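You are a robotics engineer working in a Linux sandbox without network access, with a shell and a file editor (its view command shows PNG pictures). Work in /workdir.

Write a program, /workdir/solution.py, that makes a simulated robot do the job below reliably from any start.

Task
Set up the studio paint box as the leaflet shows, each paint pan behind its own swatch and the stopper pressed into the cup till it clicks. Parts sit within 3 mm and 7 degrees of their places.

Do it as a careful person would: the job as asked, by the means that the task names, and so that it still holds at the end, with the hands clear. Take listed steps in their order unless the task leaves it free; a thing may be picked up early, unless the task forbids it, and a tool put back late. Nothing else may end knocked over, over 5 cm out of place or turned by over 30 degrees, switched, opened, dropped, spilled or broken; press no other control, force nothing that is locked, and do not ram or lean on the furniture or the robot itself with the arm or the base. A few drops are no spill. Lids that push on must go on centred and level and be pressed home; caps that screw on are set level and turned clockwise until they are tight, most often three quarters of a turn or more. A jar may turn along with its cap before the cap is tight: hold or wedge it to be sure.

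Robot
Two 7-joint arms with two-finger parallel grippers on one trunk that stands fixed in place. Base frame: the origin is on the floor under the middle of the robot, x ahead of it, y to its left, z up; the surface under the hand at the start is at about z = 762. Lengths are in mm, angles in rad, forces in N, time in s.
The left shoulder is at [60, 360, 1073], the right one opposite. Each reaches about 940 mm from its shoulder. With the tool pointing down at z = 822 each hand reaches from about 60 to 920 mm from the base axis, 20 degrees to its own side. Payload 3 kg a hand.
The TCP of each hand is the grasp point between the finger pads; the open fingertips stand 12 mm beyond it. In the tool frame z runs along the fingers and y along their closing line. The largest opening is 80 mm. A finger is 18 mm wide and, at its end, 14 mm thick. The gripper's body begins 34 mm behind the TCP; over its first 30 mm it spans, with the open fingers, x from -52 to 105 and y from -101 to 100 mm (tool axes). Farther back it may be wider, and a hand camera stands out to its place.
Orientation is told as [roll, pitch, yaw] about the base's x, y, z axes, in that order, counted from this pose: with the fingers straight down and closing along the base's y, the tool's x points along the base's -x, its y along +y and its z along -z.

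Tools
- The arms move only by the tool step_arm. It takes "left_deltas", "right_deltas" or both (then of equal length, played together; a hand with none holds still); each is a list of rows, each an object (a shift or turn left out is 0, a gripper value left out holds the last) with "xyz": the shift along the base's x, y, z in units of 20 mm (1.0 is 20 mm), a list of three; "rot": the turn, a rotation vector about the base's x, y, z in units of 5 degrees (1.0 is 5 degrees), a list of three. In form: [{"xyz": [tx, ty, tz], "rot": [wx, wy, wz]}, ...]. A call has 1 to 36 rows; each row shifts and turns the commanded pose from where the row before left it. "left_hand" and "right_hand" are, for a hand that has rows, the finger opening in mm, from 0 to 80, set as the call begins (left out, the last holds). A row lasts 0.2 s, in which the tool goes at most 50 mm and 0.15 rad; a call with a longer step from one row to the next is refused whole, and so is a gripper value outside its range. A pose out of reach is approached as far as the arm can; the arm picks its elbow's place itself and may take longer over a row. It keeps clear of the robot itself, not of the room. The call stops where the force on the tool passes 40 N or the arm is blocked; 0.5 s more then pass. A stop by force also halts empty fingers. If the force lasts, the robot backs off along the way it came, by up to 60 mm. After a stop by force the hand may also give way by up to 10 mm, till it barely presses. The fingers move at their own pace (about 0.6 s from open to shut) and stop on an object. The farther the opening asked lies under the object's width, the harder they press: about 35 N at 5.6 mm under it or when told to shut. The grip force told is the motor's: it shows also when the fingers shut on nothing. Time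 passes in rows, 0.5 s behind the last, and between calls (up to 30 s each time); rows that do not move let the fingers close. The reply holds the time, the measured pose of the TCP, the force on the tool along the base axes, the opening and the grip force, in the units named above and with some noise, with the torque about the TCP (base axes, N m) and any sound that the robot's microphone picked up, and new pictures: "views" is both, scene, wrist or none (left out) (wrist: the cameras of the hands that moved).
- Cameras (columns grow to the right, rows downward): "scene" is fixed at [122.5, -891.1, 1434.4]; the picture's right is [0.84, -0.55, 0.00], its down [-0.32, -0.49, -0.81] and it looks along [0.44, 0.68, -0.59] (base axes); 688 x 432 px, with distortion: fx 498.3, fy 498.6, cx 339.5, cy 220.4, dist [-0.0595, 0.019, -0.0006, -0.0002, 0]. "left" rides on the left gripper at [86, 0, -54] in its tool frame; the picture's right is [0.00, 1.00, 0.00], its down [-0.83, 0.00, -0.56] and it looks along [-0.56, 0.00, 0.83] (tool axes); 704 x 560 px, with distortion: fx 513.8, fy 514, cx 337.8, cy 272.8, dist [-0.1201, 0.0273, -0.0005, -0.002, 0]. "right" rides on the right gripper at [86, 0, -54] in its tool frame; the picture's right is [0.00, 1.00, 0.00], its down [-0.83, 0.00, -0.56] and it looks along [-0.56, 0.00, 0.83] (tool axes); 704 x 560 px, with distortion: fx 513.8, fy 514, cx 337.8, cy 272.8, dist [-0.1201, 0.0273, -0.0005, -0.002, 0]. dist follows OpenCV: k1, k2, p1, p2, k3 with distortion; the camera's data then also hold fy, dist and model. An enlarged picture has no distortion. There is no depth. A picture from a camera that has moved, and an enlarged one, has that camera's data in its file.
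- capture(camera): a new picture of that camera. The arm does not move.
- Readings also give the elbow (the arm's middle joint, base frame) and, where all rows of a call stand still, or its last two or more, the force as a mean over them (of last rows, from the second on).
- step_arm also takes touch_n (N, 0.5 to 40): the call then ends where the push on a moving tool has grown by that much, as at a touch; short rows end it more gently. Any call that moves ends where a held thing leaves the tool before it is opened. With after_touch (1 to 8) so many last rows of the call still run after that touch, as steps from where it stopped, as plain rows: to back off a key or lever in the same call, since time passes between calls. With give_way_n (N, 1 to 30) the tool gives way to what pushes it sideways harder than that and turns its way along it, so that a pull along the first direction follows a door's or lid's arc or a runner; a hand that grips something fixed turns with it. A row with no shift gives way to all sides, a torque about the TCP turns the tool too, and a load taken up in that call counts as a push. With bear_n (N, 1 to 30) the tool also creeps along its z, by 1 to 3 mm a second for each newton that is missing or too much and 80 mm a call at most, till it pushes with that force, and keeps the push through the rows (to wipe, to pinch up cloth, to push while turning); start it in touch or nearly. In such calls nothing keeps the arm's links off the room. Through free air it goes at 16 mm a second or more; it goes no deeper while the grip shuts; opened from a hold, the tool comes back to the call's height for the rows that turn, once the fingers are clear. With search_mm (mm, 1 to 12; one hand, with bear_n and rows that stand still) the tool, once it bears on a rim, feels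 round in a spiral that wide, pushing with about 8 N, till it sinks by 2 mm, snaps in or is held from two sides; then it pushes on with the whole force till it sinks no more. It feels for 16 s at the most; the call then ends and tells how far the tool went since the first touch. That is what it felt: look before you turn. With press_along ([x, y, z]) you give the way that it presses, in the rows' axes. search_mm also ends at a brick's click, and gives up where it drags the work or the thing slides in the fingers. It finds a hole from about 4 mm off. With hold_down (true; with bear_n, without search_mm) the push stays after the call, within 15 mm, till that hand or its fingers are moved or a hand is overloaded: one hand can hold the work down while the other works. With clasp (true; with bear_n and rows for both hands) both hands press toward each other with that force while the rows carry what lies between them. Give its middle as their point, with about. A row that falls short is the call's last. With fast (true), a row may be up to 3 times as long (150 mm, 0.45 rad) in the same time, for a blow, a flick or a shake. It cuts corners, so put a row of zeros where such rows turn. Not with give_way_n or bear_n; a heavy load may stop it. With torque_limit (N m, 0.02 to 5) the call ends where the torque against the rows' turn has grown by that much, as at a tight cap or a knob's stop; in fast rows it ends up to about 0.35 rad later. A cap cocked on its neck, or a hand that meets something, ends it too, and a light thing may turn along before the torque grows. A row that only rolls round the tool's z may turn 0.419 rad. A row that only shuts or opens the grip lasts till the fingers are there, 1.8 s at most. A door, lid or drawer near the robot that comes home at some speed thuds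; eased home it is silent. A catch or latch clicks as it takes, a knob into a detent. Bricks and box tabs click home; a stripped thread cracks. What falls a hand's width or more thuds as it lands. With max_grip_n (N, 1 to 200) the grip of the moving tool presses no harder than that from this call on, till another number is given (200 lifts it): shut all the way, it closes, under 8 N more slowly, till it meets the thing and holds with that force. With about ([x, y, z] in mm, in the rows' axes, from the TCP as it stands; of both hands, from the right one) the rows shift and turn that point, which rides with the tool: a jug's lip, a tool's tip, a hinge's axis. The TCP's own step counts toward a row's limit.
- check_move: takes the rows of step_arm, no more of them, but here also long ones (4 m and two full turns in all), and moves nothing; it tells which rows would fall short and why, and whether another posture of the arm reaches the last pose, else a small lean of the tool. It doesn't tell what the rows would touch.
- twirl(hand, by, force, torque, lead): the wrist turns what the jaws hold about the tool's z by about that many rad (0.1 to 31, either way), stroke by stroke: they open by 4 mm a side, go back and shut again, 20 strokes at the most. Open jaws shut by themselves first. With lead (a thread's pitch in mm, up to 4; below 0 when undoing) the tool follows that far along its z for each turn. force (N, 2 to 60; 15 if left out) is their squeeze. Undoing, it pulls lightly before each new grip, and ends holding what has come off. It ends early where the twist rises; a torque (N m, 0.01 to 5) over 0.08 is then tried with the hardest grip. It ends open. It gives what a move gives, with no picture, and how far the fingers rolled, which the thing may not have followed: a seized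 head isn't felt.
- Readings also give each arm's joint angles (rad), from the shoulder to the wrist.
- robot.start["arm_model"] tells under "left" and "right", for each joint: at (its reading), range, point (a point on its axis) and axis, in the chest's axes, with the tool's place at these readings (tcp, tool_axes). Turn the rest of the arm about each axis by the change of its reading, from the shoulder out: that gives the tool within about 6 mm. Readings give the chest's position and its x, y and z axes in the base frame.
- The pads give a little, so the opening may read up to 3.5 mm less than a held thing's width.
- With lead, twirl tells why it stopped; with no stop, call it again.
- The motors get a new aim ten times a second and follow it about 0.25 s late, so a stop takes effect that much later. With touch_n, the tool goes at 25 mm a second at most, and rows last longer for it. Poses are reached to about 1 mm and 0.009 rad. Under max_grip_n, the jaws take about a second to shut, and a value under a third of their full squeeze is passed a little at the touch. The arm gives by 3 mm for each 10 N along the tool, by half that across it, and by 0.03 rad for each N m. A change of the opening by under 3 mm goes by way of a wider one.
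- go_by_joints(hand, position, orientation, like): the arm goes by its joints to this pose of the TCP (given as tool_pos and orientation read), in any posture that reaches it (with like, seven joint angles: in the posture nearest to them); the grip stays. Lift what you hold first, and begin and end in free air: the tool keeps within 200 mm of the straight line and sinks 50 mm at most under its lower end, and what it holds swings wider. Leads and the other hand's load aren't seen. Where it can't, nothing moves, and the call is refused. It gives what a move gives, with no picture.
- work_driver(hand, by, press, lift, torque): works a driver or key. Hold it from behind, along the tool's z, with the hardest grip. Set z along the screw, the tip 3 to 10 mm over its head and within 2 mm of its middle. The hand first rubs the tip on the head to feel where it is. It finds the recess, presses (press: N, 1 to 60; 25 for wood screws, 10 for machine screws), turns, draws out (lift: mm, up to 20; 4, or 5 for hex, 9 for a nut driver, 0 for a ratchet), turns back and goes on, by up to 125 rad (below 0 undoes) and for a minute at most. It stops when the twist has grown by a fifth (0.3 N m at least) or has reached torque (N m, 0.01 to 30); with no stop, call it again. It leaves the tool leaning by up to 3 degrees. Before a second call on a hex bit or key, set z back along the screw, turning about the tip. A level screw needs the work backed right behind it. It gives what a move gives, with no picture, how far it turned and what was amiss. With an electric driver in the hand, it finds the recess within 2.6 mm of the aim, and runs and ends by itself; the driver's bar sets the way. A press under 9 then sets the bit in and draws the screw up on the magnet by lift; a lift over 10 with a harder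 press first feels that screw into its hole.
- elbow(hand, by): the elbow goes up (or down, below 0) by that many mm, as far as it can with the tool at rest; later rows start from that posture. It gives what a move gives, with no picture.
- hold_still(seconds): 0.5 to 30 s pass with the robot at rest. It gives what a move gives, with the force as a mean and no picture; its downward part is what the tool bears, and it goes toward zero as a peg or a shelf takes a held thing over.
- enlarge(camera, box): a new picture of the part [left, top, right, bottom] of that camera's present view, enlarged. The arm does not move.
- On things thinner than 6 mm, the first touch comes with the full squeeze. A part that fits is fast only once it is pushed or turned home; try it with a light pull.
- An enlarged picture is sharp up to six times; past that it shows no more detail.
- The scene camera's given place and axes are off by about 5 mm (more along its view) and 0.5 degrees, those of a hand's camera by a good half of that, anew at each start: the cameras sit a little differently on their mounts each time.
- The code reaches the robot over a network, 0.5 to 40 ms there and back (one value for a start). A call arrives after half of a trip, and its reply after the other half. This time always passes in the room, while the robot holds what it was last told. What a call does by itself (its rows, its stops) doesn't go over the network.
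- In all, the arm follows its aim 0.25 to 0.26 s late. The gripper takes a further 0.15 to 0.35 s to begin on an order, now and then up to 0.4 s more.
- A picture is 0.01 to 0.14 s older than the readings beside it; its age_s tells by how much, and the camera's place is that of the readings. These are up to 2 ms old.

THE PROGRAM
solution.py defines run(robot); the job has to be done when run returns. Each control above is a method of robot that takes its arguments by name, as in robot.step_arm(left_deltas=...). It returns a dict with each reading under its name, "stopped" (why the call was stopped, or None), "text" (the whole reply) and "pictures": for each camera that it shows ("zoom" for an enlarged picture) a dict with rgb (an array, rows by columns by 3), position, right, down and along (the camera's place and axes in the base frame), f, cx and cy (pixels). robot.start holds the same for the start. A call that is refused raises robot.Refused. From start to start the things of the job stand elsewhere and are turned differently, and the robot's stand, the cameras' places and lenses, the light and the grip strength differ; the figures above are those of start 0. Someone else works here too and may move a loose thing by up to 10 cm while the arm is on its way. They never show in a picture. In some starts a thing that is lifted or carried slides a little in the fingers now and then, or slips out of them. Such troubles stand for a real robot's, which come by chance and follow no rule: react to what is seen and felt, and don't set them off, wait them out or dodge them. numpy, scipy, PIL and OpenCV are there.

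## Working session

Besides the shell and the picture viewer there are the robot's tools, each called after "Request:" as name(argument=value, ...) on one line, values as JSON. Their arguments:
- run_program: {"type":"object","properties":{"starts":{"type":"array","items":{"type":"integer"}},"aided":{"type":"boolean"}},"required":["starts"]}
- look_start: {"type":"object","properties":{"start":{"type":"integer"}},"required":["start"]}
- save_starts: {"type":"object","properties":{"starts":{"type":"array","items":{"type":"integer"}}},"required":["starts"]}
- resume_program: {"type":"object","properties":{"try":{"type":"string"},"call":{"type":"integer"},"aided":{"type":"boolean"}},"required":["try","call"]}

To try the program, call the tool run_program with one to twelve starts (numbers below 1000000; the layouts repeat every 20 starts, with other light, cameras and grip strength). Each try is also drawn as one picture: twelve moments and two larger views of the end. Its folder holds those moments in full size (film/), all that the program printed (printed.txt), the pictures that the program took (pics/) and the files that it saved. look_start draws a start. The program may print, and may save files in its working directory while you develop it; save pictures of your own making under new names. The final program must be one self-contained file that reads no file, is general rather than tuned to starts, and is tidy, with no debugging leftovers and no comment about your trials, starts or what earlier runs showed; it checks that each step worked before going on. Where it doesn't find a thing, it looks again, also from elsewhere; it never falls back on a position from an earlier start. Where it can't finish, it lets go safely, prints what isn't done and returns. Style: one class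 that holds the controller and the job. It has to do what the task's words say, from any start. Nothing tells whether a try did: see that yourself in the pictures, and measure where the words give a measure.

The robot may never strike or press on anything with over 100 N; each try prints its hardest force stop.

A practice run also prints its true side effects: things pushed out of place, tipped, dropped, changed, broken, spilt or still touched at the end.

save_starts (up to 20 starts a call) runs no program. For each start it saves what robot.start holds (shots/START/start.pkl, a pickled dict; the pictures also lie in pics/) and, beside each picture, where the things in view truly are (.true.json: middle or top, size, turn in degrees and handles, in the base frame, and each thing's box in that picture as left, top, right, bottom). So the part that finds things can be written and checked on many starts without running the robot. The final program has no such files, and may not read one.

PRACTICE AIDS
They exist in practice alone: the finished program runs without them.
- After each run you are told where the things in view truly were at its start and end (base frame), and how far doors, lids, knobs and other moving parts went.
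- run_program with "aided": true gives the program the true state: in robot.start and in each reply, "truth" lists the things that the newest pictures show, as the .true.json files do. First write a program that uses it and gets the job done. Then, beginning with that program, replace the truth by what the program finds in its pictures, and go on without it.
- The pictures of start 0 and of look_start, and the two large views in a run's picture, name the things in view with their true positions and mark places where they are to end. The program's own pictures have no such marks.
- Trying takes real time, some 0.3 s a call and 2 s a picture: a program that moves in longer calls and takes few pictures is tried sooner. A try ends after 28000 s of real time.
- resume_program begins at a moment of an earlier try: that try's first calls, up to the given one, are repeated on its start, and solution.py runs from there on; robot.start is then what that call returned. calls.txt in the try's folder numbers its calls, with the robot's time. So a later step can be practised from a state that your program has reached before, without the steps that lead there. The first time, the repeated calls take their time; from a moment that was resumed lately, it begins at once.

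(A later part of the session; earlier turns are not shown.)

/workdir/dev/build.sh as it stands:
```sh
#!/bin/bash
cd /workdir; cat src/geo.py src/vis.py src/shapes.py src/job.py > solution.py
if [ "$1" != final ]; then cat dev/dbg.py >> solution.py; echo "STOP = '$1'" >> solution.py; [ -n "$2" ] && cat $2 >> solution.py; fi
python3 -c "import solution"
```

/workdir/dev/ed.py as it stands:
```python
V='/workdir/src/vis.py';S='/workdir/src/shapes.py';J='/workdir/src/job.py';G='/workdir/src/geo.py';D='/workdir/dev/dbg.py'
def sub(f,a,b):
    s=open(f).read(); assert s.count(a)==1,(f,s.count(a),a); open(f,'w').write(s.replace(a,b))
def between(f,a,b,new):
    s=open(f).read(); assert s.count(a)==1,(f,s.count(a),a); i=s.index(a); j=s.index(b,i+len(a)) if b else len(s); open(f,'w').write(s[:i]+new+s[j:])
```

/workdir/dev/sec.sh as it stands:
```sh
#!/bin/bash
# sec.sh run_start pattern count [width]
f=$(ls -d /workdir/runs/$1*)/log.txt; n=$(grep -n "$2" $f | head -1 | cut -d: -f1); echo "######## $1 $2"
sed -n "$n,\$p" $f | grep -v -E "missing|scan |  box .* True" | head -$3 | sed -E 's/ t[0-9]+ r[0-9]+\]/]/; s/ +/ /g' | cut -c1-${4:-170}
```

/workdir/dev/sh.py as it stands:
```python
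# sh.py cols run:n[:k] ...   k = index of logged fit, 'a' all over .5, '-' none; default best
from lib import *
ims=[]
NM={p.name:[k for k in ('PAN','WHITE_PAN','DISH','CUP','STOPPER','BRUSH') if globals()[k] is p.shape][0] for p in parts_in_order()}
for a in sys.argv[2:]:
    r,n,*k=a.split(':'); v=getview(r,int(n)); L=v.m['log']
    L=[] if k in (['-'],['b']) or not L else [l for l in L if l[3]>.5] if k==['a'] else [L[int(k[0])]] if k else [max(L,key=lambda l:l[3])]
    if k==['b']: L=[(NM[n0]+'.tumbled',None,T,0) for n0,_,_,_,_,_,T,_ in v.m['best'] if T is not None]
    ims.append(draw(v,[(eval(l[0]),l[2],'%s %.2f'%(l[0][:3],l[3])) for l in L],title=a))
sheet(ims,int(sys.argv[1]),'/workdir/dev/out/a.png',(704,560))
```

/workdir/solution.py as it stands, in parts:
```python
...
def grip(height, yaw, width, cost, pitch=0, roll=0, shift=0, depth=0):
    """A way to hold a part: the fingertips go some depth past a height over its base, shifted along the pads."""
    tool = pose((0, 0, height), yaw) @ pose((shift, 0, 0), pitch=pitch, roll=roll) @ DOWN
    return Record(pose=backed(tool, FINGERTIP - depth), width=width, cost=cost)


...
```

```bash
cd /workdir/dev; cat > e47.py <<'E'
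from ed import *
between(S,'''               spare_grips=[grip(height + abs(pitch) / 7''','''

def tumbled(''','''               spare_grips=[grip(height + abs(pitch) / 7, yaw, 9, 3 + abs(x + 14) / 20 + abs(pitch) / 10, pitch,
                                 shift=-x if yaw else x)
                            for yaw, x in product((0, 180), range(-78, 35, 16))
                            for pitch, height in product((0, -35, 35), (-3.7, -2))])
''')
E
python e47.py; cd ..; bash dev/build.sh final; awk 'length>120' solution.py; bash dev/build.sh none; rm -f log.txt; sed -n '/^BRUSH = /,/^def tumbled/p' solution.py
```

```text
BRUSH = Record(solids=[solid(*[circle(r, x)[:, [2, 0, 1]] for x, r in BRUSH_PROFILE[a:b]])
                       for a, b in ((0, 3), (2, 4), (3, 6))],
               marks=None, silhouette=0,
               outline=marks((ring(64, 4.5, 0, 0), 0)), grain=1.8, yaws=np.arange(0, 180, 2.5),
               face=[(x, 0, 0) for x, _ in BRUSH_BANDS],
               slides=[turn @ pose((x, 0, 0)) for turn in HALF_TURNS for x in range(-20, 70, 2)],
               spread=(8, 4, 4, 1e-5, 0.03, 0.1),
               turns=[pose(roll=roll) for roll in range(-24, 25, 4)], axes=(0,),
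               grips=[Record(pose=backed(pose((-14, 0, 0), yaw) @ DOWN, depth), width=9, cost=cost)
                      for yaw in (0, 180) for depth, cost in ((3, 0), (8, 2))],
               spare_grips=[grip(height + abs(pitch) / 7, yaw, 9, 3 + abs(x + 14) / 20 + abs(pitch) / 10, pitch,
                                 shift=-x if yaw else x)
                            for yaw, x in product((0, 180), range(-78, 35, 16))
                            for pitch, height in product((0, -35, 35), (-3.7, -2))])


def tumbled(shape, creases, attitudes):
```

Request:
run_program(starts=[120,121,122,123,124,125,136,137,138,139])

```text
start 120: the program ran to its end; ended at 533 s after 385 calls; force stops 0; side effects: none; picture: runs/011_start120/film.png
truly, at the start (base frame, mm): studio paint box middle [520.0, -186.0, 781.0], turned -87.0 degrees; yellow paint pan middle [509.0, -446.0, 778.0], turned -87.0 degrees; orange paint pan middle [509.0, 66.0, 778.0], turned -92.0 degrees; red paint pan middle [575.0, 12.0, 778.0], turned -90.0 degrees; pink paint pan middle [509.0, 174.0, 778.0], turned -95.0 degrees; purple paint pan middle [509.0, -554.0, 778.0], turned -95.0 degrees; blue paint pan middle [575.0, 120.0, 778.0], turned -93.0 degrees; teal paint pan middle [510.0, 3.0, 778.0], turned 36.0 degrees; green paint pan middle [509.0, -500.0, 778.0], turned -91.0 degrees; beige paint pan middle [575.0, 66.0, 778.0], turned -86.0 degrees; brown paint pan middle [509.0, -392.0, 778.0], turned -94.0 degrees; black paint pan middle [491.0, 126.0, 778.0], turned 102.0 degrees; white paint pan middle [575.0, 174.0, 778.0], turned -89.0 degrees; mixing dish middle [682.0, -549.0, 776.0], turned -125.0 degrees; water cup middle [602.0, -483.0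, 789.0], turned -90.0 degrees; studio paintbrush middle [635.0, 90.0, 782.0], turned 180.0 degrees
truly, at the end (base frame, mm): studio paint box middle [520.0, -186.0, 781.0], turned -87.0 degrees; yellow paint pan middle [533.0, -69.0, 786.0], turned -87.0 degrees; orange paint pan middle [534.0, -100.0, 786.0], turned -87.0 degrees; red paint pan middle [536.0, -131.0, 786.0], turned -87.0 degrees; pink paint pan middle [537.0, -161.0, 786.0], turned -87.0 degrees; purple paint pan middle [539.0, -193.0, 786.0], turned -87.0 degrees; blue paint pan middle [540.0, -224.0, 786.0], turned -87.0 degrees; teal paint pan middle [469.0, -73.0, 785.0], turned -87.0 degrees; green paint pan middle [470.0, -103.0, 785.0], turned -87.0 degrees; beige paint pan middle [472.0, -134.0, 785.0], turned -87.0 degrees; brown paint pan middle [473.0, -165.0, 785.0], turned -87.0 degrees; black paint pan middle [474.0, -196.0, 785.0], turned 93.0 degrees; white paint pan middle [476.0, -227.0, 785.0], turned -87.0 degrees; mixing dish middle [475.0, -286.0, 785.0], turned -87.0 degrees; water cup middle [543.0, -283.0, 797.0], turned -72.0 degrees; studio paintbrush middle [587.0, -143.0, 799.0], turned -177.0 degrees
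The paint box is set up.

start 121: the program ran to its end; ended at 601 s after 437 calls; force stops 0; side effects: none; picture: runs/011_start121/film.png
truly, at the start (base frame, mm): studio paint box middle [619.0, -246.0, 781.0], turned -90.0 degrees; yellow paint pan middle [540.0, -501.0, 778.0], turned 133.0 degrees; orange paint pan middle [559.0, 16.0, 778.0], turned -92.0 degrees; red paint pan middle [625.0, -38.0, 778.0], turned -90.0 degrees; pink paint pan middle [559.0, 124.0, 778.0], turned -95.0 degrees; purple paint pan middle [548.0, -598.0, 778.0], turned 9.0 degrees; blue paint pan middle [625.0, 70.0, 778.0], turned -93.0 degrees; teal paint pan middle [559.0, -38.0, 778.0], turned -85.0 degrees; green paint pan middle [559.0, -550.0, 778.0], turned -91.0 degrees; beige paint pan middle [625.0, 16.0, 778.0], turned -86.0 degrees; brown paint pan middle [559.0, -442.0, 778.0], turned -94.0 degrees; black paint pan middle [559.0, 70.0, 778.0], turned -88.0 degrees; white paint pan middle [622.0, 141.0, 778.0], turned -77.0 degrees; mixing dish middle [662.0, -447.0, 779.0], turned 57.0 degrees; water cup middle [652.0, -533.0, 789.0], turned -90.0 degrees; studio paintbrush middle [685.0, 40.0, 782.0], turned 180.0 degrees
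truly, at the end (base frame, mm): studio paint box middle [619.0, -246.0, 781.0], turned -90.0 degrees; yellow paint pan middle [637.0, -131.0, 787.0], turned 91.0 degrees; orange paint pan middle [637.0, -162.0, 787.0], turned -90.0 degrees; red paint pan middle [637.0, -192.0, 787.0], turned -89.0 degrees; pink paint pan middle [637.0, -223.0, 787.0], turned -90.0 degrees; purple paint pan middle [637.0, -254.0, 787.0], turned -90.0 degrees; blue paint pan middle [638.0, -285.0, 787.0], turned -90.0 degrees; teal paint pan middle [573.0, -131.0, 787.0], turned -89.0 degrees; beige paint pan middle [572.0, -192.0, 787.0], turned -90.0 degrees; brown paint pan middle [572.0, -224.0, 787.0], turned -90.0 degrees; black paint pan middle [573.0, -254.0, 787.0], turned -89.0 degrees; white paint pan middle [573.0, -286.0, 787.0], turned -91.0 degrees; mixing dish middle [570.0, -345.0, 787.0], turned 90.0 degrees; water cup middle [638.0, -345.0, 797.0], turned -72.0 degrees; studio paintbrush middle [689.0, -204.0, 798.0], turned -180.0 degrees; cup stopper middle [638.0, -345.0, 822.0], turned -94.0 degrees
The paint box is set up.

start 122: the program ran to its end; ended at 576 s after 381 calls; force stops 0; side effects: none; picture: runs/011_start122/film.png
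truly, at the start (base frame, mm): studio paint box middle [608.0, -131.0, 781.0], turned -89.0 degrees; yellow paint pan middle [559.0, -396.0, 778.0], turned -87.0 degrees; orange paint pan middle [559.0, 116.0, 778.0], turned -92.0 degrees; red paint pan middle [625.0, 62.0, 778.0], turned -90.0 degrees; pink paint pan middle [559.0, 224.0, 778.0], turned -95.0 degrees; purple paint pan middle [559.0, -504.0, 778.0], turned -95.0 degrees; blue paint pan middle [625.0, 170.0, 778.0], turned -93.0 degrees; teal paint pan middle [559.0, 62.0, 778.0], turned -85.0 degrees; green paint pan middle [559.0, -450.0, 778.0], turned -91.0 degrees; beige paint pan middle [625.0, 116.0, 778.0], turned -86.0 degrees; brown paint pan middle [559.0, -342.0, 778.0], turned -94.0 degrees; black paint pan middle [559.0, 170.0, 778.0], turned -88.0 degrees; white paint pan middle [625.0, 224.0, 778.0], turned -89.0 degrees; mixing dish middle [655.0, -367.0, 779.0], turned -177.0 degrees; water cup middle [652.0, -433.0, 789.0], turned -90.0 degrees; studio paintbrush middle [685.0, 140.0, 782.0], turned -180.0 degrees
truly, at the end (base frame, mm): studio paint box middle [608.0, -131.0, 781.0], turned -89.0 degrees; yellow paint pan middle [624.0, -14.0, 787.0], turned -89.0 degrees; orange paint pan middle [625.0, -46.0, 787.0], turned -89.0 degrees; red paint pan middle [625.0, -77.0, 787.0], turned -89.0 degrees; pink paint pan middle [626.0, -108.0, 787.0], turned -89.0 degrees; purple paint pan middle [627.0, -138.0, 787.0], turned -89.0 degrees; blue paint pan middle [628.0, -169.0, 787.0], turned -89.0 degrees; teal paint pan middle [560.0, -16.0, 787.0], turned -89.0 degrees; green paint pan middle [561.0, -46.0, 787.0], turned -89.0 degrees; beige paint pan middle [562.0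, -78.0, 787.0], turned -89.0 degrees; brown paint pan middle [562.0, -108.0, 787.0], turned -89.0 degrees; black paint pan middle [562.0, -139.0, 787.0], turned -89.0 degrees; white paint pan middle [564.0, -171.0, 787.0], turned -89.0 degrees; mixing dish middle [561.0, -230.0, 787.0], turned 91.0 degrees; water cup middle [629.0, -228.0, 797.0], turned -74.0 degrees; studio paintbrush middle [677.0, -91.0, 798.0], turned -179.0 degrees
The paint box is set up.

start 123: the program ran to its end; ended at 553 s after 402 calls; force stops 0; side effects: none; picture: runs/011_start123/film.png
truly, at the start (base frame, mm): studio paint box middle [635.0, -189.0, 781.0], turned -90.0 degrees; yellow paint pan middle [609.0, -446.0, 778.0], turned -87.0 degrees; orange paint pan middle [609.0, 66.0, 778.0], turned -92.0 degrees; red paint pan middle [675.0, 12.0, 778.0], turned -90.0 degrees; pink paint pan middle [609.0, 174.0, 778.0], turned -95.0 degrees; purple paint pan middle [627.0, -548.0, 778.0], turned -127.0 degrees; blue paint pan middle [675.0, 120.0, 778.0], turned -93.0 degrees; teal paint pan middle [609.0, 12.0, 778.0], turned -85.0 degrees; green paint pan middle [609.0, -500.0, 778.0], turned -91.0 degrees; beige paint pan middle [675.0, 66.0, 778.0], turned -86.0 degrees; brown paint pan middle [609.0, -392.0, 778.0], turned -94.0 degrees; black paint pan middle [609.0, 120.0, 778.0], turned -88.0 degrees; white paint pan middle [675.0, 174.0, 778.0], turned -89.0 degrees; mixing dish middle [843.0, -559.0, 771.0], turned -94.0 degrees; water cup middle [702.0, -483.0, 789.0], turned -90.0 degrees; studio paintbrush middle [735.0, 90.0, 782.0], turned -180.0 degrees
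truly, at the end (base frame, mm): studio paint box middle [635.0, -189.0, 781.0], turned -90.0 degrees; yellow paint pan middle [652.0, -72.0, 786.0], turned -90.0 degrees; orange paint pan middle [652.0, -103.0, 786.0], turned -90.0 degrees; red paint pan middle [653.0, -134.0, 786.0], turned -90.0 degrees; pink paint pan middle [653.0, -165.0, 786.0], turned -90.0 degrees; purple paint pan middle [653.0, -197.0, 786.0], turned -90.0 degrees; blue paint pan middle [653.0, -228.0, 786.0], turned -90.0 degrees; teal paint pan middle [588.0, -72.0, 785.0], turned -90.0 degrees; green paint pan middle [588.0, -103.0, 785.0], turned -90.0 degrees; beige paint pan middle [589.0, -134.0, 785.0], turned -90.0 degrees; brown paint pan middle [589.0, -166.0, 785.0], turned -90.0 degrees; black paint pan middle [589.0, -197.0, 785.0], turned -90.0 degrees; white paint pan middle [590.0, -228.0, 785.0], turned -90.0 degrees; mixing dish middle [585.0, -286.0, 785.0], turned -90.0 degrees; water cup middle [653.0, -287.0, 796.0], turned -73.0 degrees; studio paintbrush middle [705.0, -148.0, 799.0], turned -179.0 degrees
The paint box is set up.

start 124: the program ran to its end; ended at 583 s after 415 calls; force stops 0; side effects: none; picture: runs/011_start124/film.png
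truly, at the start (base frame, mm): studio paint box middle [701.0, -238.0, 781.0], turned -92.0 degrees; yellow paint pan middle [659.0, -496.0, 778.0], turned -87.0 degrees; orange paint pan middle [659.0, 16.0, 778.0], turned -92.0 degrees; red paint pan middle [725.0, -38.0, 778.0], turned -90.0 degrees; pink paint pan middle [659.0, 124.0, 778.0], turned -95.0 degrees; purple paint pan middle [659.0, -604.0, 778.0], turned -95.0 degrees; blue paint pan middle [719.0, 58.0, 778.0], turned 96.0 degrees; teal paint pan middle [659.0, -38.0, 778.0], turned -85.0 degrees; green paint pan middle [659.0, -550.0, 778.0], turned -91.0 degrees; beige paint pan middle [725.0, 16.0, 778.0], turned -86.0 degrees; brown paint pan middle [666.0, -427.0, 778.0], turned 39.0 degrees; black paint pan middle [659.0, 70.0, 778.0], turned -88.0 degrees; white paint pan middle [725.0, 124.0, 778.0], turned -89.0 degrees; mixing dish middle [775.0, -429.0, 779.0], turned 1.0 degrees; water cup middle [752.0, -533.0, 789.0], turned -90.0 degrees; studio paintbrush middle [785.0, 40.0, 782.0], turned -180.0 degrees
truly, at the end (base frame, mm): studio paint box middle [701.0, -238.0, 782.0], turned -92.0 degrees; yellow paint pan middle [723.0, -123.0, 788.0], turned -92.0 degrees; orange paint pan middle [722.0, -154.0, 788.0], turned -92.0 degrees; red paint pan middle [721.0, -185.0, 787.0], turned -92.0 degrees; pink paint pan middle [719.0, -216.0, 787.0], turned -92.0 degrees; purple paint pan middle [719.0, -247.0, 787.0], turned -92.0 degrees; blue paint pan middle [718.0, -278.0, 787.0], turned 89.0 degrees; teal paint pan middle [658.0, -122.0, 787.0], turned -92.0 degrees; beige paint pan middle [657.0, -183.0, 786.0], turned -92.0 degrees; brown paint pan middle [656.0,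 -214.0, 786.0], turned 88.0 degrees; black paint pan middle [655.0, -245.0, 786.0], turned -92.0 degrees; white paint pan middle [654.0, -276.0, 785.0], turned -92.0 degrees; mixing dish middle [648.0, -334.0, 785.0], turned 88.0 degrees; water cup middle [716.0, -337.0, 797.0], turned -77.0 degrees; studio paintbrush middle [772.0, -202.0, 800.0], turned 178.0 degrees; cup stopper middle [716.0, -337.0, 821.0], turned -171.0 degrees
The paint box is set up.

start 125: the program ran to its end; ended at 743 s after 482 calls; force stops 0; side effects: none; picture: runs/011_start125/film.png
truly, at the start (base frame, mm): studio paint box middle [751.0, -186.0, 781.0], turned -91.0 degrees; yellow paint pan middle [709.0, -446.0, 778.0], turned -87.0 degrees; orange paint pan middle [709.0, 66.0, 778.0], turned -92.0 degrees; red paint pan middle [775.0, 12.0, 778.0], turned -90.0 degrees; pink paint pan middle [709.0, 174.0, 778.0], turned -95.0 degrees; purple paint pan middle [709.0, -554.0, 778.0], turned -95.0 degrees; blue paint pan middle [775.0, 120.0, 778.0], turned -93.0 degrees; teal paint pan middle [709.0, 12.0, 778.0], turned -85.0 degrees; green paint pan middle [709.0, -500.0, 778.0], turned -91.0 degrees; beige paint pan middle [775.0, 66.0, 778.0], turned -86.0 degrees; brown paint pan middle [709.0, -392.0, 778.0], turned -94.0 degrees; black paint pan middle [709.0, 120.0, 778.0], turned -88.0 degrees; white paint pan middle [775.0, 174.0, 778.0], turned -89.0 degrees; mixing dish middle [807.0, -380.0, 779.0], turned -37.0 degrees; water cup middle [802.0, -483.0, 789.0], turned -90.0 degrees; studio paintbrush middle [835.0, 90.0, 782.0], turned 180.0 degrees
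truly, at the end (base frame, mm): studio paint box middle [751.0, -186.0, 781.0], turned -91.0 degrees; yellow paint pan middle [771.0, -70.0, 787.0], turned -91.0 degrees; orange paint pan middle [771.0, -101.0, 787.0], turned -91.0 degrees; red paint pan middle [770.0, -132.0, 787.0], turned -91.0 degrees; pink paint pan middle [769.0, -164.0, 787.0], turned -91.0 degrees; purple paint pan middle [768.0, -194.0, 787.0], turned -91.0 degrees; blue paint pan middle [768.0, -225.0, 787.0], turned -91.0 degrees; teal paint pan middle [708.0, -69.0, 786.0], turned -91.0 degrees; beige paint pan middle [706.0, -131.0, 786.0], turned -91.0 degrees; brown paint pan middle [706.0, -162.0, 786.0], turned -91.0 degrees; black paint pan middle [705.0, -193.0, 786.0], turned -91.0 degrees; white paint pan middle [704.0, -224.0, 786.0], turned -91.0 degrees; mixing dish middle [698.0, -283.0, 787.0], turned 89.0 degrees; water cup middle [768.0, -285.0, 797.0], turned -76.0 degrees; studio paintbrush middle [822.0, -148.0, 798.0], turned 179.0 degrees; cup stopper middle [768.0, -285.0, 822.0], turned 153.0 degrees
The paint box is set up.

start 136: the program ran to its end; ended at 604 s after 408 calls; force stops 0; side effects: none; picture: runs/011_start136/film.png
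truly, at the start (base frame, mm): studio paint box middle [560.0, -146.0, 781.0], turned -89.0 degrees; yellow paint pan middle [509.0, -396.0, 778.0], turned -87.0 degrees; orange paint pan middle [509.0, 116.0, 778.0], turned -92.0 degrees; red paint pan middle [575.0, 62.0, 778.0], turned -90.0 degrees; pink paint pan middle [509.0, 224.0, 778.0], turned -95.0 degrees; purple paint pan middle [509.0, -504.0, 778.0], turned -95.0 degrees; blue paint pan middle [568.0, 164.0, 778.0], turned 175.0 degrees; teal paint pan middle [509.0, 62.0, 778.0], turned -85.0 degrees; green paint pan middle [509.0, -450.0, 778.0], turned -91.0 degrees; beige paint pan middle [575.0, 116.0, 778.0], turned -86.0 degrees; brown paint pan middle [509.0, -342.0, 778.0], turned -94.0 degrees; black paint pan middle [509.0, 170.0, 778.0], turned -88.0 degrees; white paint pan middle [577.0, 238.0, 778.0], turned -176.0 degrees; mixing dish middle [602.0, -355.0, 779.0], turned -90.0 degrees; water cup middle [602.0, -433.0, 789.0], turned -90.0 degrees; studio paintbrush middle [635.0, 140.0, 782.0], turned -180.0 degrees
truly, at the end (base frame, mm): studio paint box middle [560.0, -146.0, 781.0], turned -89.0 degrees; yellow paint pan middle [576.0, -29.0, 787.0], turned -89.0 degrees; orange paint pan middle [577.0, -61.0, 787.0], turned -89.0 degrees; red paint pan middle [577.0, -91.0, 787.0], turned -89.0 degrees; pink paint pan middle [577.0, -122.0, 787.0], turned -89.0 degrees; purple paint pan middle [579.0, -153.0, 787.0], turned -88.0 degrees; blue paint pan middle [580.0, -184.0, 787.0], turned 91.0 degrees; teal paint pan middle [512.0, -31.0, 787.0], turned -89.0 degrees; green paint pan middle [512.0, -61.0, 787.0], turned -89.0 degrees; beige paint pan middle [513.0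, -93.0, 787.0], turned -89.0 degrees; brown paint pan middle [514.0, -124.0, 787.0], turned -89.0 degrees; black paint pan middle [515.0, -155.0, 787.0], turned -88.0 degrees; mixing dish middle [513.0, -245.0, 787.0], turned -89.0 degrees; water cup middle [581.0, -244.0, 797.0], turned -58.0 degrees; studio paintbrush middle [630.0, -105.0, 798.0], turned -179.0 degrees; cup stopper middle [581.0, -244.0, 822.0], turned -59.0 degrees
The paint box is set up.

start 137: the program ran to its end; ended at 693 s after 447 calls; force stops 0; side effects: none; picture: runs/011_start137/film.png
truly, at the start (base frame, mm): studio paint box middle [627.0, -197.0, 781.0], turned -91.0 degrees; yellow paint pan middle [609.0, -446.0, 778.0], turned -87.0 degrees; orange paint pan middle [609.0, 84.0, 778.0], turned -92.0 degrees; red paint pan middle [674.0, 30.0, 778.0], turned -90.0 degrees; pink paint pan middle [609.0, 192.0, 778.0], turned -95.0 degrees; purple paint pan middle [626.0, -564.0, 778.0], turned -130.0 degrees; blue paint pan middle [675.0, 138.0, 778.0], turned -93.0 degrees; teal paint pan middle [608.0, 30.0, 778.0], turned -85.0 degrees; green paint pan middle [609.0, -500.0, 778.0], turned -91.0 degrees; beige paint pan middle [675.0, 84.0, 778.0], turned -86.0 degrees; brown paint pan middle [609.0, -392.0, 778.0], turned -94.0 degrees; black paint pan middle [609.0, 138.0, 778.0], turned -88.0 degrees; white paint pan middle [675.0, 192.0, 778.0], turned -89.0 degrees; mixing dish middle [719.0, -431.0, 779.0], turned -3.0 degrees; water cup middle [720.0, -495.0, 789.0], turned 1.0 degrees; studio paintbrush middle [735.0, 108.0, 782.0], turned 180.0 degrees
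truly, at the end (base frame, mm): studio paint box middle [627.0, -197.0, 781.0], turned -91.0 degrees; yellow paint pan middle [647.0, -81.0, 786.0], turned -91.0 degrees; orange paint pan middle [647.0, -112.0, 786.0], turned -91.0 degrees; red paint pan middle [646.0, -143.0, 786.0], turned -91.0 degrees; pink paint pan middle [646.0, -174.0, 786.0], turned -91.0 degrees; purple paint pan middle [645.0, -205.0, 786.0], turned -91.0 degrees; blue paint pan middle [645.0, -236.0, 786.0], turned -91.0 degrees; teal paint pan middle [582.0, -81.0, 785.0], turned -90.0 degrees; green paint pan middle [583.0, -112.0, 785.0], turned -91.0 degrees; beige paint pan middle [581.0, -142.0, 785.0], turned -90.0 degrees; brown paint pan middle [582.0, -174.0, 785.0], turned -91.0 degrees; black paint pan middle [581.0, -204.0, 785.0], turned -91.0 degrees; white paint pan middle [580.0, -236.0, 785.0], turned -91.0 degrees; mixing dish middle [576.0, -295.0, 785.0], turned 89.0 degrees; water cup middle [644.0, -296.0, 797.0], turned 15.0 degrees; studio paintbrush middle [698.0, -159.0, 799.0], turned 179.0 degrees
The paint box is set up.

start 138: the program ran to its end; ended at 530 s after 382 calls; force stops 0; side effects: none; picture: runs/011_start138/film.png
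truly, at the start (base frame, mm): studio paint box middle [638.0, -185.0, 781.0], turned -88.0 degrees; yellow paint pan middle [609.0, -446.0, 778.0], turned -87.0 degrees; orange paint pan middle [609.0, 66.0, 778.0], turned -92.0 degrees; red paint pan middle [675.0, 12.0, 778.0], turned -90.0 degrees; pink paint pan middle [609.0, 174.0, 778.0], turned -95.0 degrees; purple paint pan middle [609.0, -554.0, 778.0], turned -95.0 degrees; blue paint pan middle [675.0, 120.0, 778.0], turned -93.0 degrees; teal paint pan middle [609.0, 12.0, 778.0], turned -85.0 degrees; green paint pan middle [599.0, -506.0, 778.0], turned 180.0 degrees; beige paint pan middle [675.0, 66.0, 778.0], turned -86.0 degrees; brown paint pan middle [609.0, -392.0, 778.0], turned -94.0 degrees; black paint pan middle [609.0, 120.0, 778.0], turned -88.0 degrees; white paint pan middle [675.0, 174.0, 778.0], turned -89.0 degrees; mixing dish middle [700.0, -383.0, 779.0], turned -145.0 degrees; water cup middle [702.0, -483.0, 789.0], turned -90.0 degrees; studio paintbrush middle [735.0, 90.0, 782.0], turned 180.0 degrees
truly, at the end (base frame, mm): studio paint box middle [638.0, -185.0, 781.0], turned -88.0 degrees; yellow paint pan middle [652.0, -68.0, 786.0], turned -88.0 degrees; orange paint pan middle [653.0, -99.0, 786.0], turned -87.0 degrees; red paint pan middle [654.0, -130.0, 786.0], turned -88.0 degrees; pink paint pan middle [656.0, -161.0, 786.0], turned -87.0 degrees; purple paint pan middle [657.0, -192.0, 786.0], turned -88.0 degrees; blue paint pan middle [657.0, -223.0, 786.0], turned -88.0 degrees; teal paint pan middle [588.0, -70.0, 785.0], turned -88.0 degrees; green paint pan middle [589.0, -102.0, 785.0], turned -88.0 degrees; beige paint pan middle [590.0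, -133.0, 785.0], turned -88.0 degrees; brown paint pan middle [592.0, -163.0, 785.0], turned -88.0 degrees; black paint pan middle [593.0, -195.0, 785.0], turned -88.0 degrees; white paint pan middle [594.0, -226.0, 785.0], turned -87.0 degrees; mixing dish middle [593.0, -284.0, 785.0], turned -87.0 degrees; water cup middle [661.0, -282.0, 797.0], turned -68.0 degrees; studio paintbrush middle [707.0, -142.0, 799.0], turned -177.0 degrees
The paint box is set up.

start 139: the program ran to its end; ended at 603 s after 394 calls; force stops 0; side effects: none; picture: runs/011_start139/film.png
truly, at the start (base frame, mm): studio paint box middle [648.0, -135.0, 781.0], turned -91.0 degrees; yellow paint pan middle [609.0, -396.0, 778.0], turned -87.0 degrees; orange paint pan middle [609.0, 116.0, 778.0], turned -92.0 degrees; red paint pan middle [675.0, 62.0, 778.0], turned -90.0 degrees; pink paint pan middle [609.0, 224.0, 778.0], turned -95.0 degrees; purple paint pan middle [609.0, -504.0, 778.0], turned -95.0 degrees; blue paint pan middle [675.0, 170.0, 778.0], turned -93.0 degrees; teal paint pan middle [609.0, 62.0, 778.0], turned -85.0 degrees; green paint pan middle [609.0, -450.0, 778.0], turned -91.0 degrees; beige paint pan middle [687.0, 122.0, 778.0], turned -165.0 degrees; brown paint pan middle [609.0, -342.0, 778.0], turned -94.0 degrees; black paint pan middle [609.0, 170.0, 778.0], turned -88.0 degrees; white paint pan middle [675.0, 224.0, 778.0], turned -89.0 degrees; mixing dish middle [704.0, -338.0, 779.0], turned -144.0 degrees; water cup middle [702.0, -433.0, 789.0], turned -90.0 degrees; studio paintbrush middle [735.0, 140.0, 782.0], turned -180.0 degrees
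truly, at the end (base frame, mm): studio paint box middle [648.0, -135.0, 782.0], turned -91.0 degrees; yellow paint pan middle [668.0, -19.0, 788.0], turned -91.0 degrees; orange paint pan middle [668.0, -51.0, 788.0], turned -91.0 degrees; red paint pan middle [668.0, -81.0, 787.0], turned -91.0 degrees; pink paint pan middle [666.0, -113.0, 787.0], turned -91.0 degrees; purple paint pan middle [666.0, -144.0, 787.0], turned -91.0 degrees; blue paint pan middle [666.0, -174.0, 787.0], turned -91.0 degrees; teal paint pan middle [604.0, -18.0, 786.0], turned -91.0 degrees; green paint pan middle [604.0, -49.0, 786.0], turned -91.0 degrees; beige paint pan middle [604.0, -80.0, 786.0], turned 89.0 degrees; brown paint pan middle [603.0, -111.0, 786.0], turned -91.0 degrees; black paint pan middle [602.0, -142.0, 786.0], turned -91.0 degrees; white paint pan middle [602.0, -173.0, 785.0], turned -91.0 degrees; mixing dish middle [597.0, -232.0, 785.0], turned -91.0 degrees; water cup middle [664.0, -234.0, 797.0], turned -76.0 degrees; studio paintbrush middle [718.0, -97.0, 800.0], turned 178.0 degrees
The paint box is set up.
```

```bash
cd /workdir; ls runs/011_start120 runs/011_start120/film; for d in runs/011_*; do echo $d $(grep -c SEAT $d/log.txt) $(grep -E "snap|click" $d/log.txt | wc -l) $(grep -c RELAY $d/log.txt); grep -E "Trying|UNWIND|thud|Cannot" $d/log.txt | cut -c1-150; done
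```

```text
runs/011_start120:
calls.txt
film
film.png
log.txt
pics
printed.txt
solution.py
views.pkl

runs/011_start120/film:
00_0s.png
01_24s.png
02_49s.png
03_82s.png
04_106s.png
05_137s.png
06_175s.png
07_216s.png
08_269s.png
09_352s.png
10_438s.png
11_533s.png
runs/011_start120 31 1 0
Trying again: the teal pan is not where it was
runs/011_start121 31 1 2
Trying again: the white pan does not go into its seat
runs/011_start122 31 1 2
runs/011_start123 31 1 2
runs/011_start124 31 1 3
runs/011_start125 31 1 12
runs/011_start136 31 1 2
runs/011_start137 31 1 1
Trying again: the orange pan slipped out of the fingers
Trying again: the green pan slipped out of the fingers
Trying again: the dish is not where it was
runs/011_start138 31 1 0
runs/011_start139 31 1 2
Trying again: the blue pan is not where it was
```

View /workdir/runs/011_start120/film.png

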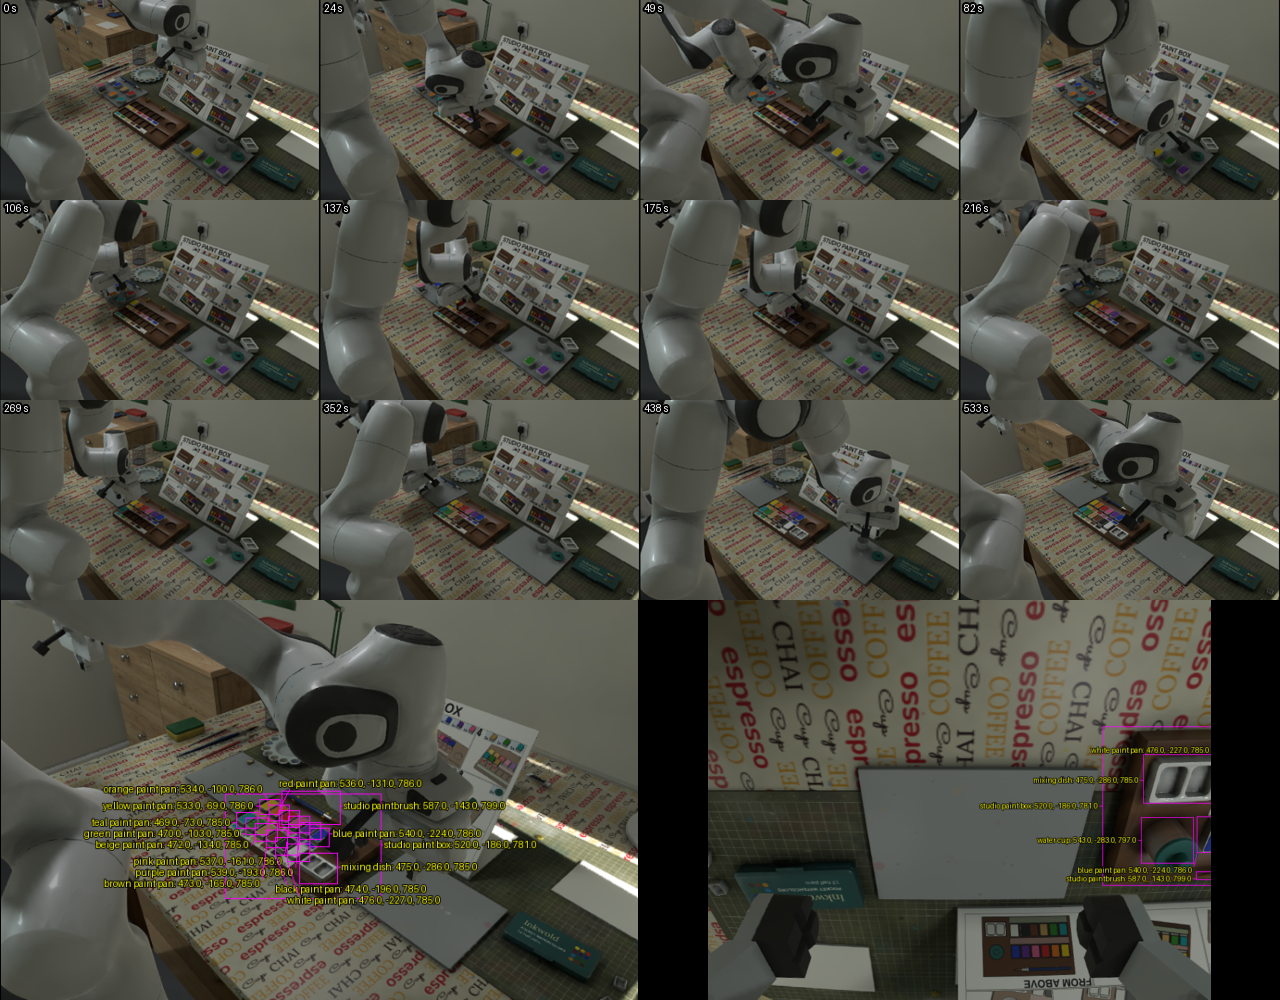

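```bash
cd /workdir/dev; bash sec.sh 011_start121 "== white pan" 50 190; bash sec.sh 011_start120 "== teal pan" 10;  bash sec.sh 011_start139 "== blue pan" 12; bash sec.sh 011_start137 "== dish" 12
```

```text
######## 011_start121 == white pan
[281] == white pan right [-0.39, 0.36, 0.56, 2.31, -0.38, 0.55, -1.12]
[281] plan white pan right w38 open 50/50 cost 1.7 pick (622.7 141.2 792.2 y103.1 t0.0) put (573.8 -285.7 800.2 y90.5 t0.1) 0.7s
[283] see WHITE_PAN white pan (622.3 140.7 771.0 y13.1 t0.0) s0.79/0.77 v1.00 [-0.5 -0.4 0.5] [(0.05, 'white'), (0.43, 'beige')]
[283] plan white pan right w38 open 50/50 cost 1.7 pick (622.3 140.7 792.7 y103.1 t0.0) put (573.8 -285.7 800.2 y90.5 t0.1) 0.8s
[287] shut 36.8 (621.9 140.5 794.5 y103.3 t0.2) 0.1 0.2 right [0.4, 1.08, 0.49, 1.21, -0.52, 0.98, -0.84]
[293] in fingers fit (572.4 -287.5 787.7 y1.0 t1.7) s0.87 v0.70 n19 moved [-0.6 3.5 -3.2] slid [1.1 0.6 3.2] [ 0.1 1.8 -0.3] w 36.8
[295] lowered white pan short 9.0 [ 0.2 -0.2] True [-0.4, -1.6, 0.5]
[301] in fingers fit (574.1 -287.3 791.2 y0.3 t0.7) s0.84 v0.84 n19 moved [-0.5 7.5 0.2] slid [ 0.7 0.5 -0.6] [-0. 0.9 0.2] w 36.8
[303] lowered white pan short 9.0 [-0. -0.9] True [0.1, 0.2, 0.9]
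[309] in fingers fit (573.4 -285.6 790.6 y0.7 t0.8) s0.85 v0.84 n19 moved [ 0. 0.4 -0.4] slid [-0.5 -0.1 0.4] [ 0.2 -0.7 -0.1] w 36.8
[311] lowered white pan short 9.8 [0.2 0.1] True [0.1, -1.0, 0.2]
Trying again: the white pan does not go into its seat
[319] see WHITE_PAN white pan (482.3 -296.2 760.5 y-59.8 t0.3) s1.00/1.00 v1.00 [ 2.4 0.4 -1.5] [(0.05, 'white'), (0.44, 'beige')]
[320] plan white pan right w38 open 50/50 cost 0.3 pick (482.3 -296.2 782.2 y30.2 t0.0) put (573.6 -285.5 799.9 y90.5 t0.0) 0.7s
[322] see WHITE_PAN white pan (482.3 -296.0 760.7 y-59.9 t0.3) s0.99/0.99 v1.00 [-0. 0.2 0.2] [(0.05, 'white'), (0.44, 'beige')]
[322] plan white pan right w38 open 50/50 cost 0.3 pick (482.3 -296.0 782.4 y30.1 t0.0) put (573.6 -285.5 799.9 y90.5 t0.0) 0.8s
[325] shut 37.1 (482.4 -295.9 781.6 y30.4 t0.1) 0.1 0.1 right [-0.21, 0.34, 0.28, 2.59, -0.4, 0.24, -0.08]
[331] in fingers fit (573.1 -286.5 793.9 y0.9 t0.4) s0.88 v0.70 n19 moved [-0.3 4.1 1. ] slid [ 0.8 0.2 -1. ] [-0. 0.5 -0.1] w 37.1
[334] lowered white pan short 6.7 [ 0.4 -0.1] True [0.7, 0.0, -0.9]
[340] in fingers fit (573.4 -286.2 791.7 y1.1 t0.4) s0.85 v0.71 n19 moved [-0.2 7.3 -0.2] slid [ 0.2 0.1 -0.2] [-0.3 0.4 -0.6] w 37.1
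[343] lowered white pan short 1.3 [-0.1 -0.7] True [0.3, -0.9, 0.2]
[346] see WHITE_PAN white pan (573.5 -285.8 778.9 y-0.4 t0.4) s0.95/0.99 v0.81 [ 0.1 0.6 -0.3] [(0.05, 'white'), (0.41, 'beige')]
[346] SEAT white pan True [ 0.2 -0. 0.9]
[346] == dish right [-0.49, 0.36, 0.6, 2.34, -0.37, 0.52, -1.17]
[346] plan dish right w42 open 54/54 cost 11.3 pick (660.6 -449.3 793.1 y57.3 t15.0) put (570.1 -347.7 802.0 y90.5 t15.0) 0.7s
[348] see DISH dish (662.5 -446.8 769.7 y57.3 t0.1) s0.79/0.79 v1.00 [ 0.2 -0.1 0.2] [(0.05, 'dish')]
[348] plan dish right w42 open 54/54 cost 11.3 pick (660.8 -449.4 793.3 y57.3 t15.0) put (570.1 -347.7 802.0 y90.5 t15.0) 0.9s
[351] shut 41.6 (661.4 -449.9 794.7 y57.4 t15.2) -0.7 0.3 right [-0.69, 0.67, 0.5, 2.06, -0.12, 0.4, -1.19]
[357] in fingers fit (568.9 -343.0 789.3 y91.2 t0.7) s0.82 v0.88 n19 moved [-0.4 0.1 -1.3] slid [0.3 0.3 1.3] [-0.5 -0. -0.3] w 41.6
[359] lowered dish short 0.2 [0.2 0.3] True [-0.5, 0.1, -0.1]
[362] see DISH dish (570.7 -345.1 778.0 y90.2 t0.3) s0.92/0.90 v0.91 [ 0.2 -0.4 -0.2] [(0.05, 'dish')]
[362] SEAT dish True [0.1 0.5 0. ]
[362] == cup right [-0.91, 0.42, 0.82, 2.36, -0.09, 0.52, -1.63]
[362] plan cup right w42 open 54/54 cost 0.6 pick (652.4 -532.9 805.5 y30.0 t0.0) put (638.2 -344.4 814.2 y45.5 t0.0) 0.2s
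[364] see CUP cup (652.4 -533.0 770.0 y-0.0 t0.1) s0.95/0.95 v1.00 [ 0. -0.1 0.2] [(0.07, 'cup')]
[364] plan cup right w42 open 54/54 cost 0.6 pick (652.4 -533.0 805.7 y30.0 t0.0) put (638.2 -344.4 814.2 y45.5 t0.0) 0.3s
[368] shut 41.1 (652.4 -532.0 807.0 y30.0 t0.2) 0.6 -0.3 right [-0.55, 0.62, 0.27, 1.94, -0.28, 0.61, -0.62]
[374] in fingers fit (637.2 -344.3 790.9 y45.5 t0.5) s0.81 v0.87 n19 moved [-4.3 -4.4 -1.8] slid [0.6 0.1 1.1] [ 0.3 -0.3 0. ] w 41.1
[376] lowered cup short 0.3 [ 0.6 -0.2] True [0.1, -0.2, 0.4]
[379] see CUP cup (638.5 -344.4 778.0 y45.9 t0.1) s0.95/0.95 v0.85 [-0.3 -0. -0. ] [(0.06, 'cup')]
[379] SEAT cup True [0.2 0.3 0.2]
[379] == stopper right [-0.39, 0.44, 0.42, 2.1, -0.29, 0.67, -0.58]
[379] plan stopper right w16 open 28/28 cost 0.8 pick (652.8 -618.3 793.1 y15.0 t0.0) put (638.1 -344.2 834.0 y45.5 t0.0) 0.2s
[381] see STOPPER stopper (652.2 -617.9 769.4 y-0.0 t0.5) s0.91/0.94 v0.64 [-0.6 0.4 1.5] [(0.04, 'stopper')]
[381] plan stopper right w16 open 28/28 cost 0.7 pick (652.2 -617.9 794.6 y15.0 t0.0) put (638.1 -344.2 834.0 y45.5 t0.0) 0.3s
[385] shut 14.5 (652.7 -619.5 795.8 y15.4 t0.2) 0.6 0.2 right [-0.61, 0.71, 0.21, 1.81, -0.22, 0.65, -0.54]
[391] in fingers fit (638.0 -342.7 822.7 y45.5 t2.2) s0.90 v0.36 n8 moved [-3.4 -3. 0. ] slid [ 0.2 0.2 -0. ] [-0.5 -2.2 -0. ] w 14.4
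[396] settle 5 [ 0.4 -0.5 0.1] [ 0.2 -0.1 0.2]
[397] step: stopped in row 10 (right hand): the force on the tool changed by as mu snap (638.9 -344.2 834.8 y45.3 t1.6) [-0.3, 0.8, 0.5] 14.5
[397] lowered stopper short 1.3 [0.4 0.1] True [-0.3, 0.8, 0.5]
######## 011_start120 == teal pan
[173] == teal pan right [-0.39, 0.32, 0.63, 2.39, -0.42, 0.51, -1.04]
[173] plan teal pan right w38 open 50/50 cost 0.7 pick (510.5 3.2 792.3 y35.8 t0.0) put (468.5 -72.2 797.5 y92.8 t1.1) 1.0s
[175] see PAN None (510.9 0.2 770.2 y125.9 t0.0) s0.05/0.04 v1.00 [ 0.4 -3. -0.4] []
Trying again: the teal pan is not where it was
[179] see PAN teal pan (570.4 22.6 769.9 y122.0 t0.0) s1.00/1.00 v1.00 [ 1.3 0.5 -1.9] [(0.02, 'teal'), (0.58, 'green')]
[179] plan teal pan right w26 open 38/38 cost 1.4 pick (570.4 22.6 791.6 y122.0 t0.0) put (468.5 -72.2 797.5 y2.8 t1.1) 0.8s
[181] see PAN teal pan (570.7 22.6 769.7 y122.0 t0.0) s0.93/0.93 v1.00 [ 0.4 -0. -0.1] [(0.08, 'teal'), (0.59, 'green')]
[181] plan teal pan right w26 open 38/38 cost 1.4 pick (570.7 22.6 791.4 y122.0 t0.0) put (468.5 -72.2 797.5 y2.8 t1.1) 1.7s
[185] shut 25.4 (571.0 22.6 792.1 y122.3 t0.3) -1.2 0.3 right [0.1, 0.79, 0.57, 1.82, -0.62, 0.71, -1.11]
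[190] in fingers fit (469.1 -71.5 789.2 y2.3 t1.1) s1.00 v0.81 n1 moved [ 0.6 -0.2 -0.5] slid [-0.1 0. 0.4] [-0.1 0.1 0.2] w 25.4
######## 011_start139 == blue pan
[154] == blue pan right [-0.31, 0.75, 0.73, 1.8, -0.65, 0.85, -0.82]
[154] plan blue pan left w38 open 50/50 cost 2.7 pick (676.4 169.9 791.6 y-93.0 t0.0) put (513.7 68.6 782.1 y-91.3 t0.0) RELAY t0 1.7s
[157] see PAN blue pan (676.0 169.9 770.5 y176.9 t0.0) s1.00/1.00 v1.00 [-0.4 0. 0.5] [(0.02, 'blue'), (0.41, 'purple')]
[157] plan blue pan left w38 open 50/50 cost 2.7 pick (676.0 169.9 792.2 y-93.1 t0.0) put (513.7 68.6 782.1 y-91.3 t0.0) RELAY t0 2.0s
[160] shut 37.2 (676.5 170.2 791.7 y-93.0 t0.3) 0.6 1.1 left [0.26, 0.7, 0.04, 1.83, -0.04, 0.62, -1.3]
[167] see PAN blue pan (513.7 68.8 760.8 y179.3 t0.3) s1.00/1.00 v1.00 [ 0.2 -0.4 0.9] [(0.01, 'blue'), (0.42, 'purple')]
[168] plan blue pan right w38 open 50/50 cost 0.9 pick (513.7 68.8 782.5 y89.3 t0.0) put (666.1 -174.0 799.3 y88.7 t0.1) 0.7s
[171] see PAN None (513.2 73.3 759.6 y-179.8 t0.3) s0.21/0.21 v1.00 [-0.5 4.5 -1.2] []
Trying again: the blue pan is not where it was
[176] see PAN blue pan (446.4 56.2 759.5 y-1.6 t0.0) s1.00/1.00 v1.00 [ 0.6 -2.1 -12.9] [(0.1, 'blue'), (0.35, 'purple')]
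[176] plan blue pan right w38 open 50/50 cost 0.8 pick (446.4 56.2 781.2 y88.4 t0.0) put (666.1 -174.0 799.3 y88.7 t0.1) 0.6s
[179] see PAN blue pan (445.9 57.0 759.8 y-1.6 t0.0) s0.95/0.95 v1.00 [-0.5 0.8 0.2] [(0.06, 'blue'), (0.38, 'purple')]
######## 011_start137 == dish
[343] == dish left [0.74, 1.14, 0.26, 0.86, -0.29, 1.19, -0.62]
[343] plan dish right w42 open 47/54 cost 16.7 pick (709.6 -430.6 792.9 y-3.2 t15.0) put (575.6 -304.1 800.2 y89.7 t14.9) 1.2s
[346] see DISH None (719.2 -431.8 770.4 y179.7 t0.1) s0.16/0.19 v1.00 [-0.4 -0.6 1.1] []
Trying again: the dish is not where it was
[350] see DISH dish (645.8 -398.3 769.0 y175.9 t0.0) s0.99/0.99 v1.00 [ 1.1 -0.1 -2.4] [(0.05, 'dish')]
[350] plan dish right w42 open 54/54 cost 0.9 pick (645.8 -398.3 790.7 y-4.1 t0.0) put (575.7 -294.1 798.2 y89.4 t1.2) 0.4s
[352] see DISH dish (645.5 -398.4 768.9 y175.9 t0.4) s0.93/0.99 v1.00 [-0.3 -0.1 -0.1] [(0.03, 'dish')]
[352] plan dish right w42 open 54/54 cost 0.8 pick (645.5 -398.4 790.6 y-4.1 t0.0) put (575.7 -294.1 798.2 y89.4 t1.2) 0.5s
[356] shut 41.9 (645.4 -397.9 790.8 y-4.0 t0.1) 0.3 0.4 right [-0.04, 0.57, -0.02, 2.06, 0.03, 0.51, -0.02]
[362] in fingers fit (577.2 -293.6 787.7 y89.6 t1.5) s0.60 v0.87 n19 moved [ 0.2 2.6 -0.6] slid [ 0.1 -0.1 0.4] [0.4 0.6 0.1] w 41.9
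[365] lowered dish short -0.1 [ 0.4 -0.4] True [-0.5, 0.3, 1.0]
[368] see DISH dish (576.6 -295.1 775.0 y89.1 t1.4) s0.89/0.90 v0.92 [-0.1 0.1 -0.1] [(0.06, 'dish')]
```

```bash
cd /workdir/dev; python sh.py 3 11.121:283 11.121:293 11.121:301 11.121:309 11.121:331 11.121:340; grep -n -E "lowered" ../runs/011_*/log.txt | awk '{for(i=1;i<=NF;i++) if($i=="short" && $(i+1)>2.5) print}' | cut -c1-160; sed -n '/^\[28[7-9]/,/^\[319/p' ../runs/011_start121/log.txt | cut -c1-170 | grep box
```

```text
../runs/011_start120/log.txt:136:[226 t315 r549]   lowered beige pan short 2.6 [0.5 0.1] True [1.0, 0.5, -0.5]
../runs/011_start121/log.txt:168:[295 t413 r697]   lowered white pan short 9.0 [ 0.2 -0.2] True [-0.4, -1.6, 0.5]
../runs/011_start121/log.txt:171:[303 t422 r714]   lowered white pan short 9.0 [-0.  -0.9] True [0.1, 0.2, 0.9]
../runs/011_start121/log.txt:174:[311 t432 r732]   lowered white pan short 9.8 [0.2 0.1] True [0.1, -1.0, 0.2]
../runs/011_start121/log.txt:183:[334 t467 r785]   lowered white pan short 6.7 [ 0.4 -0.1] True [0.7, 0.0, -0.9]
../runs/011_start122/log.txt:211:[359 t558 r903]   lowered brush short 2.6 [-0.4 -0.4] True [-0.5, 0.3, -0.1]
../runs/011_start123/log.txt:201:[358 t500 r855]   lowered stopper short 5.7 [1.2 0.7] True [-1.3, 0.6, 2.1]
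../runs/011_start124/log.txt:103:[163 t221 r422]   lowered purple pan short 6.4 [0.3 0.1] True [-1.2, -0.7, -0.4]
../runs/011_start124/log.txt:183:[307 t437 r752]   lowered white pan short 7.1 [ 0.4 -0.9] True [-0.4, -0.9, 1.1]
../runs/011_start136/log.txt:113:[198 t306 r521]   lowered teal pan short 6.5 [ 1.1 -0.5] True [0.2, 0.5, 0.0]
../runs/011_start137/log.txt:173:[276 t456 r830]   lowered beige pan short 6.3 [ 0.4 -0.1] True [0.3, -0.6, 0.2]
../runs/011_start138/log.txt:160:[267 t376 r652]   lowered white pan short 6.9 [ 0.3 -0.2] True [-1.3, 0.2, -0.1]
../runs/011_start138/log.txt:174:[297 t419 r726]   lowered dish short 5.9 [0.6 0.3] True [-0.8, -0.5, -1.1]
[290 t406 r683]   box right True fit (619.3 -246.3 786.1 y-89.5 t0.1) s0.98 v0.36 n1 moved [-0.2 -0.   0.1]
[298 t416 r702]   box right True fit (619.3 -246.2 785.9 y-89.5 t0.1) s1.00 v0.47 n1 moved [ 0.   0.1 -0.2]
[306 t425 r720]   box right True fit (619.2 -246.1 785.7 y-89.5 t0.0) s1.00 v0.48 n1 moved [-0.1  0.2 -0.1]
```

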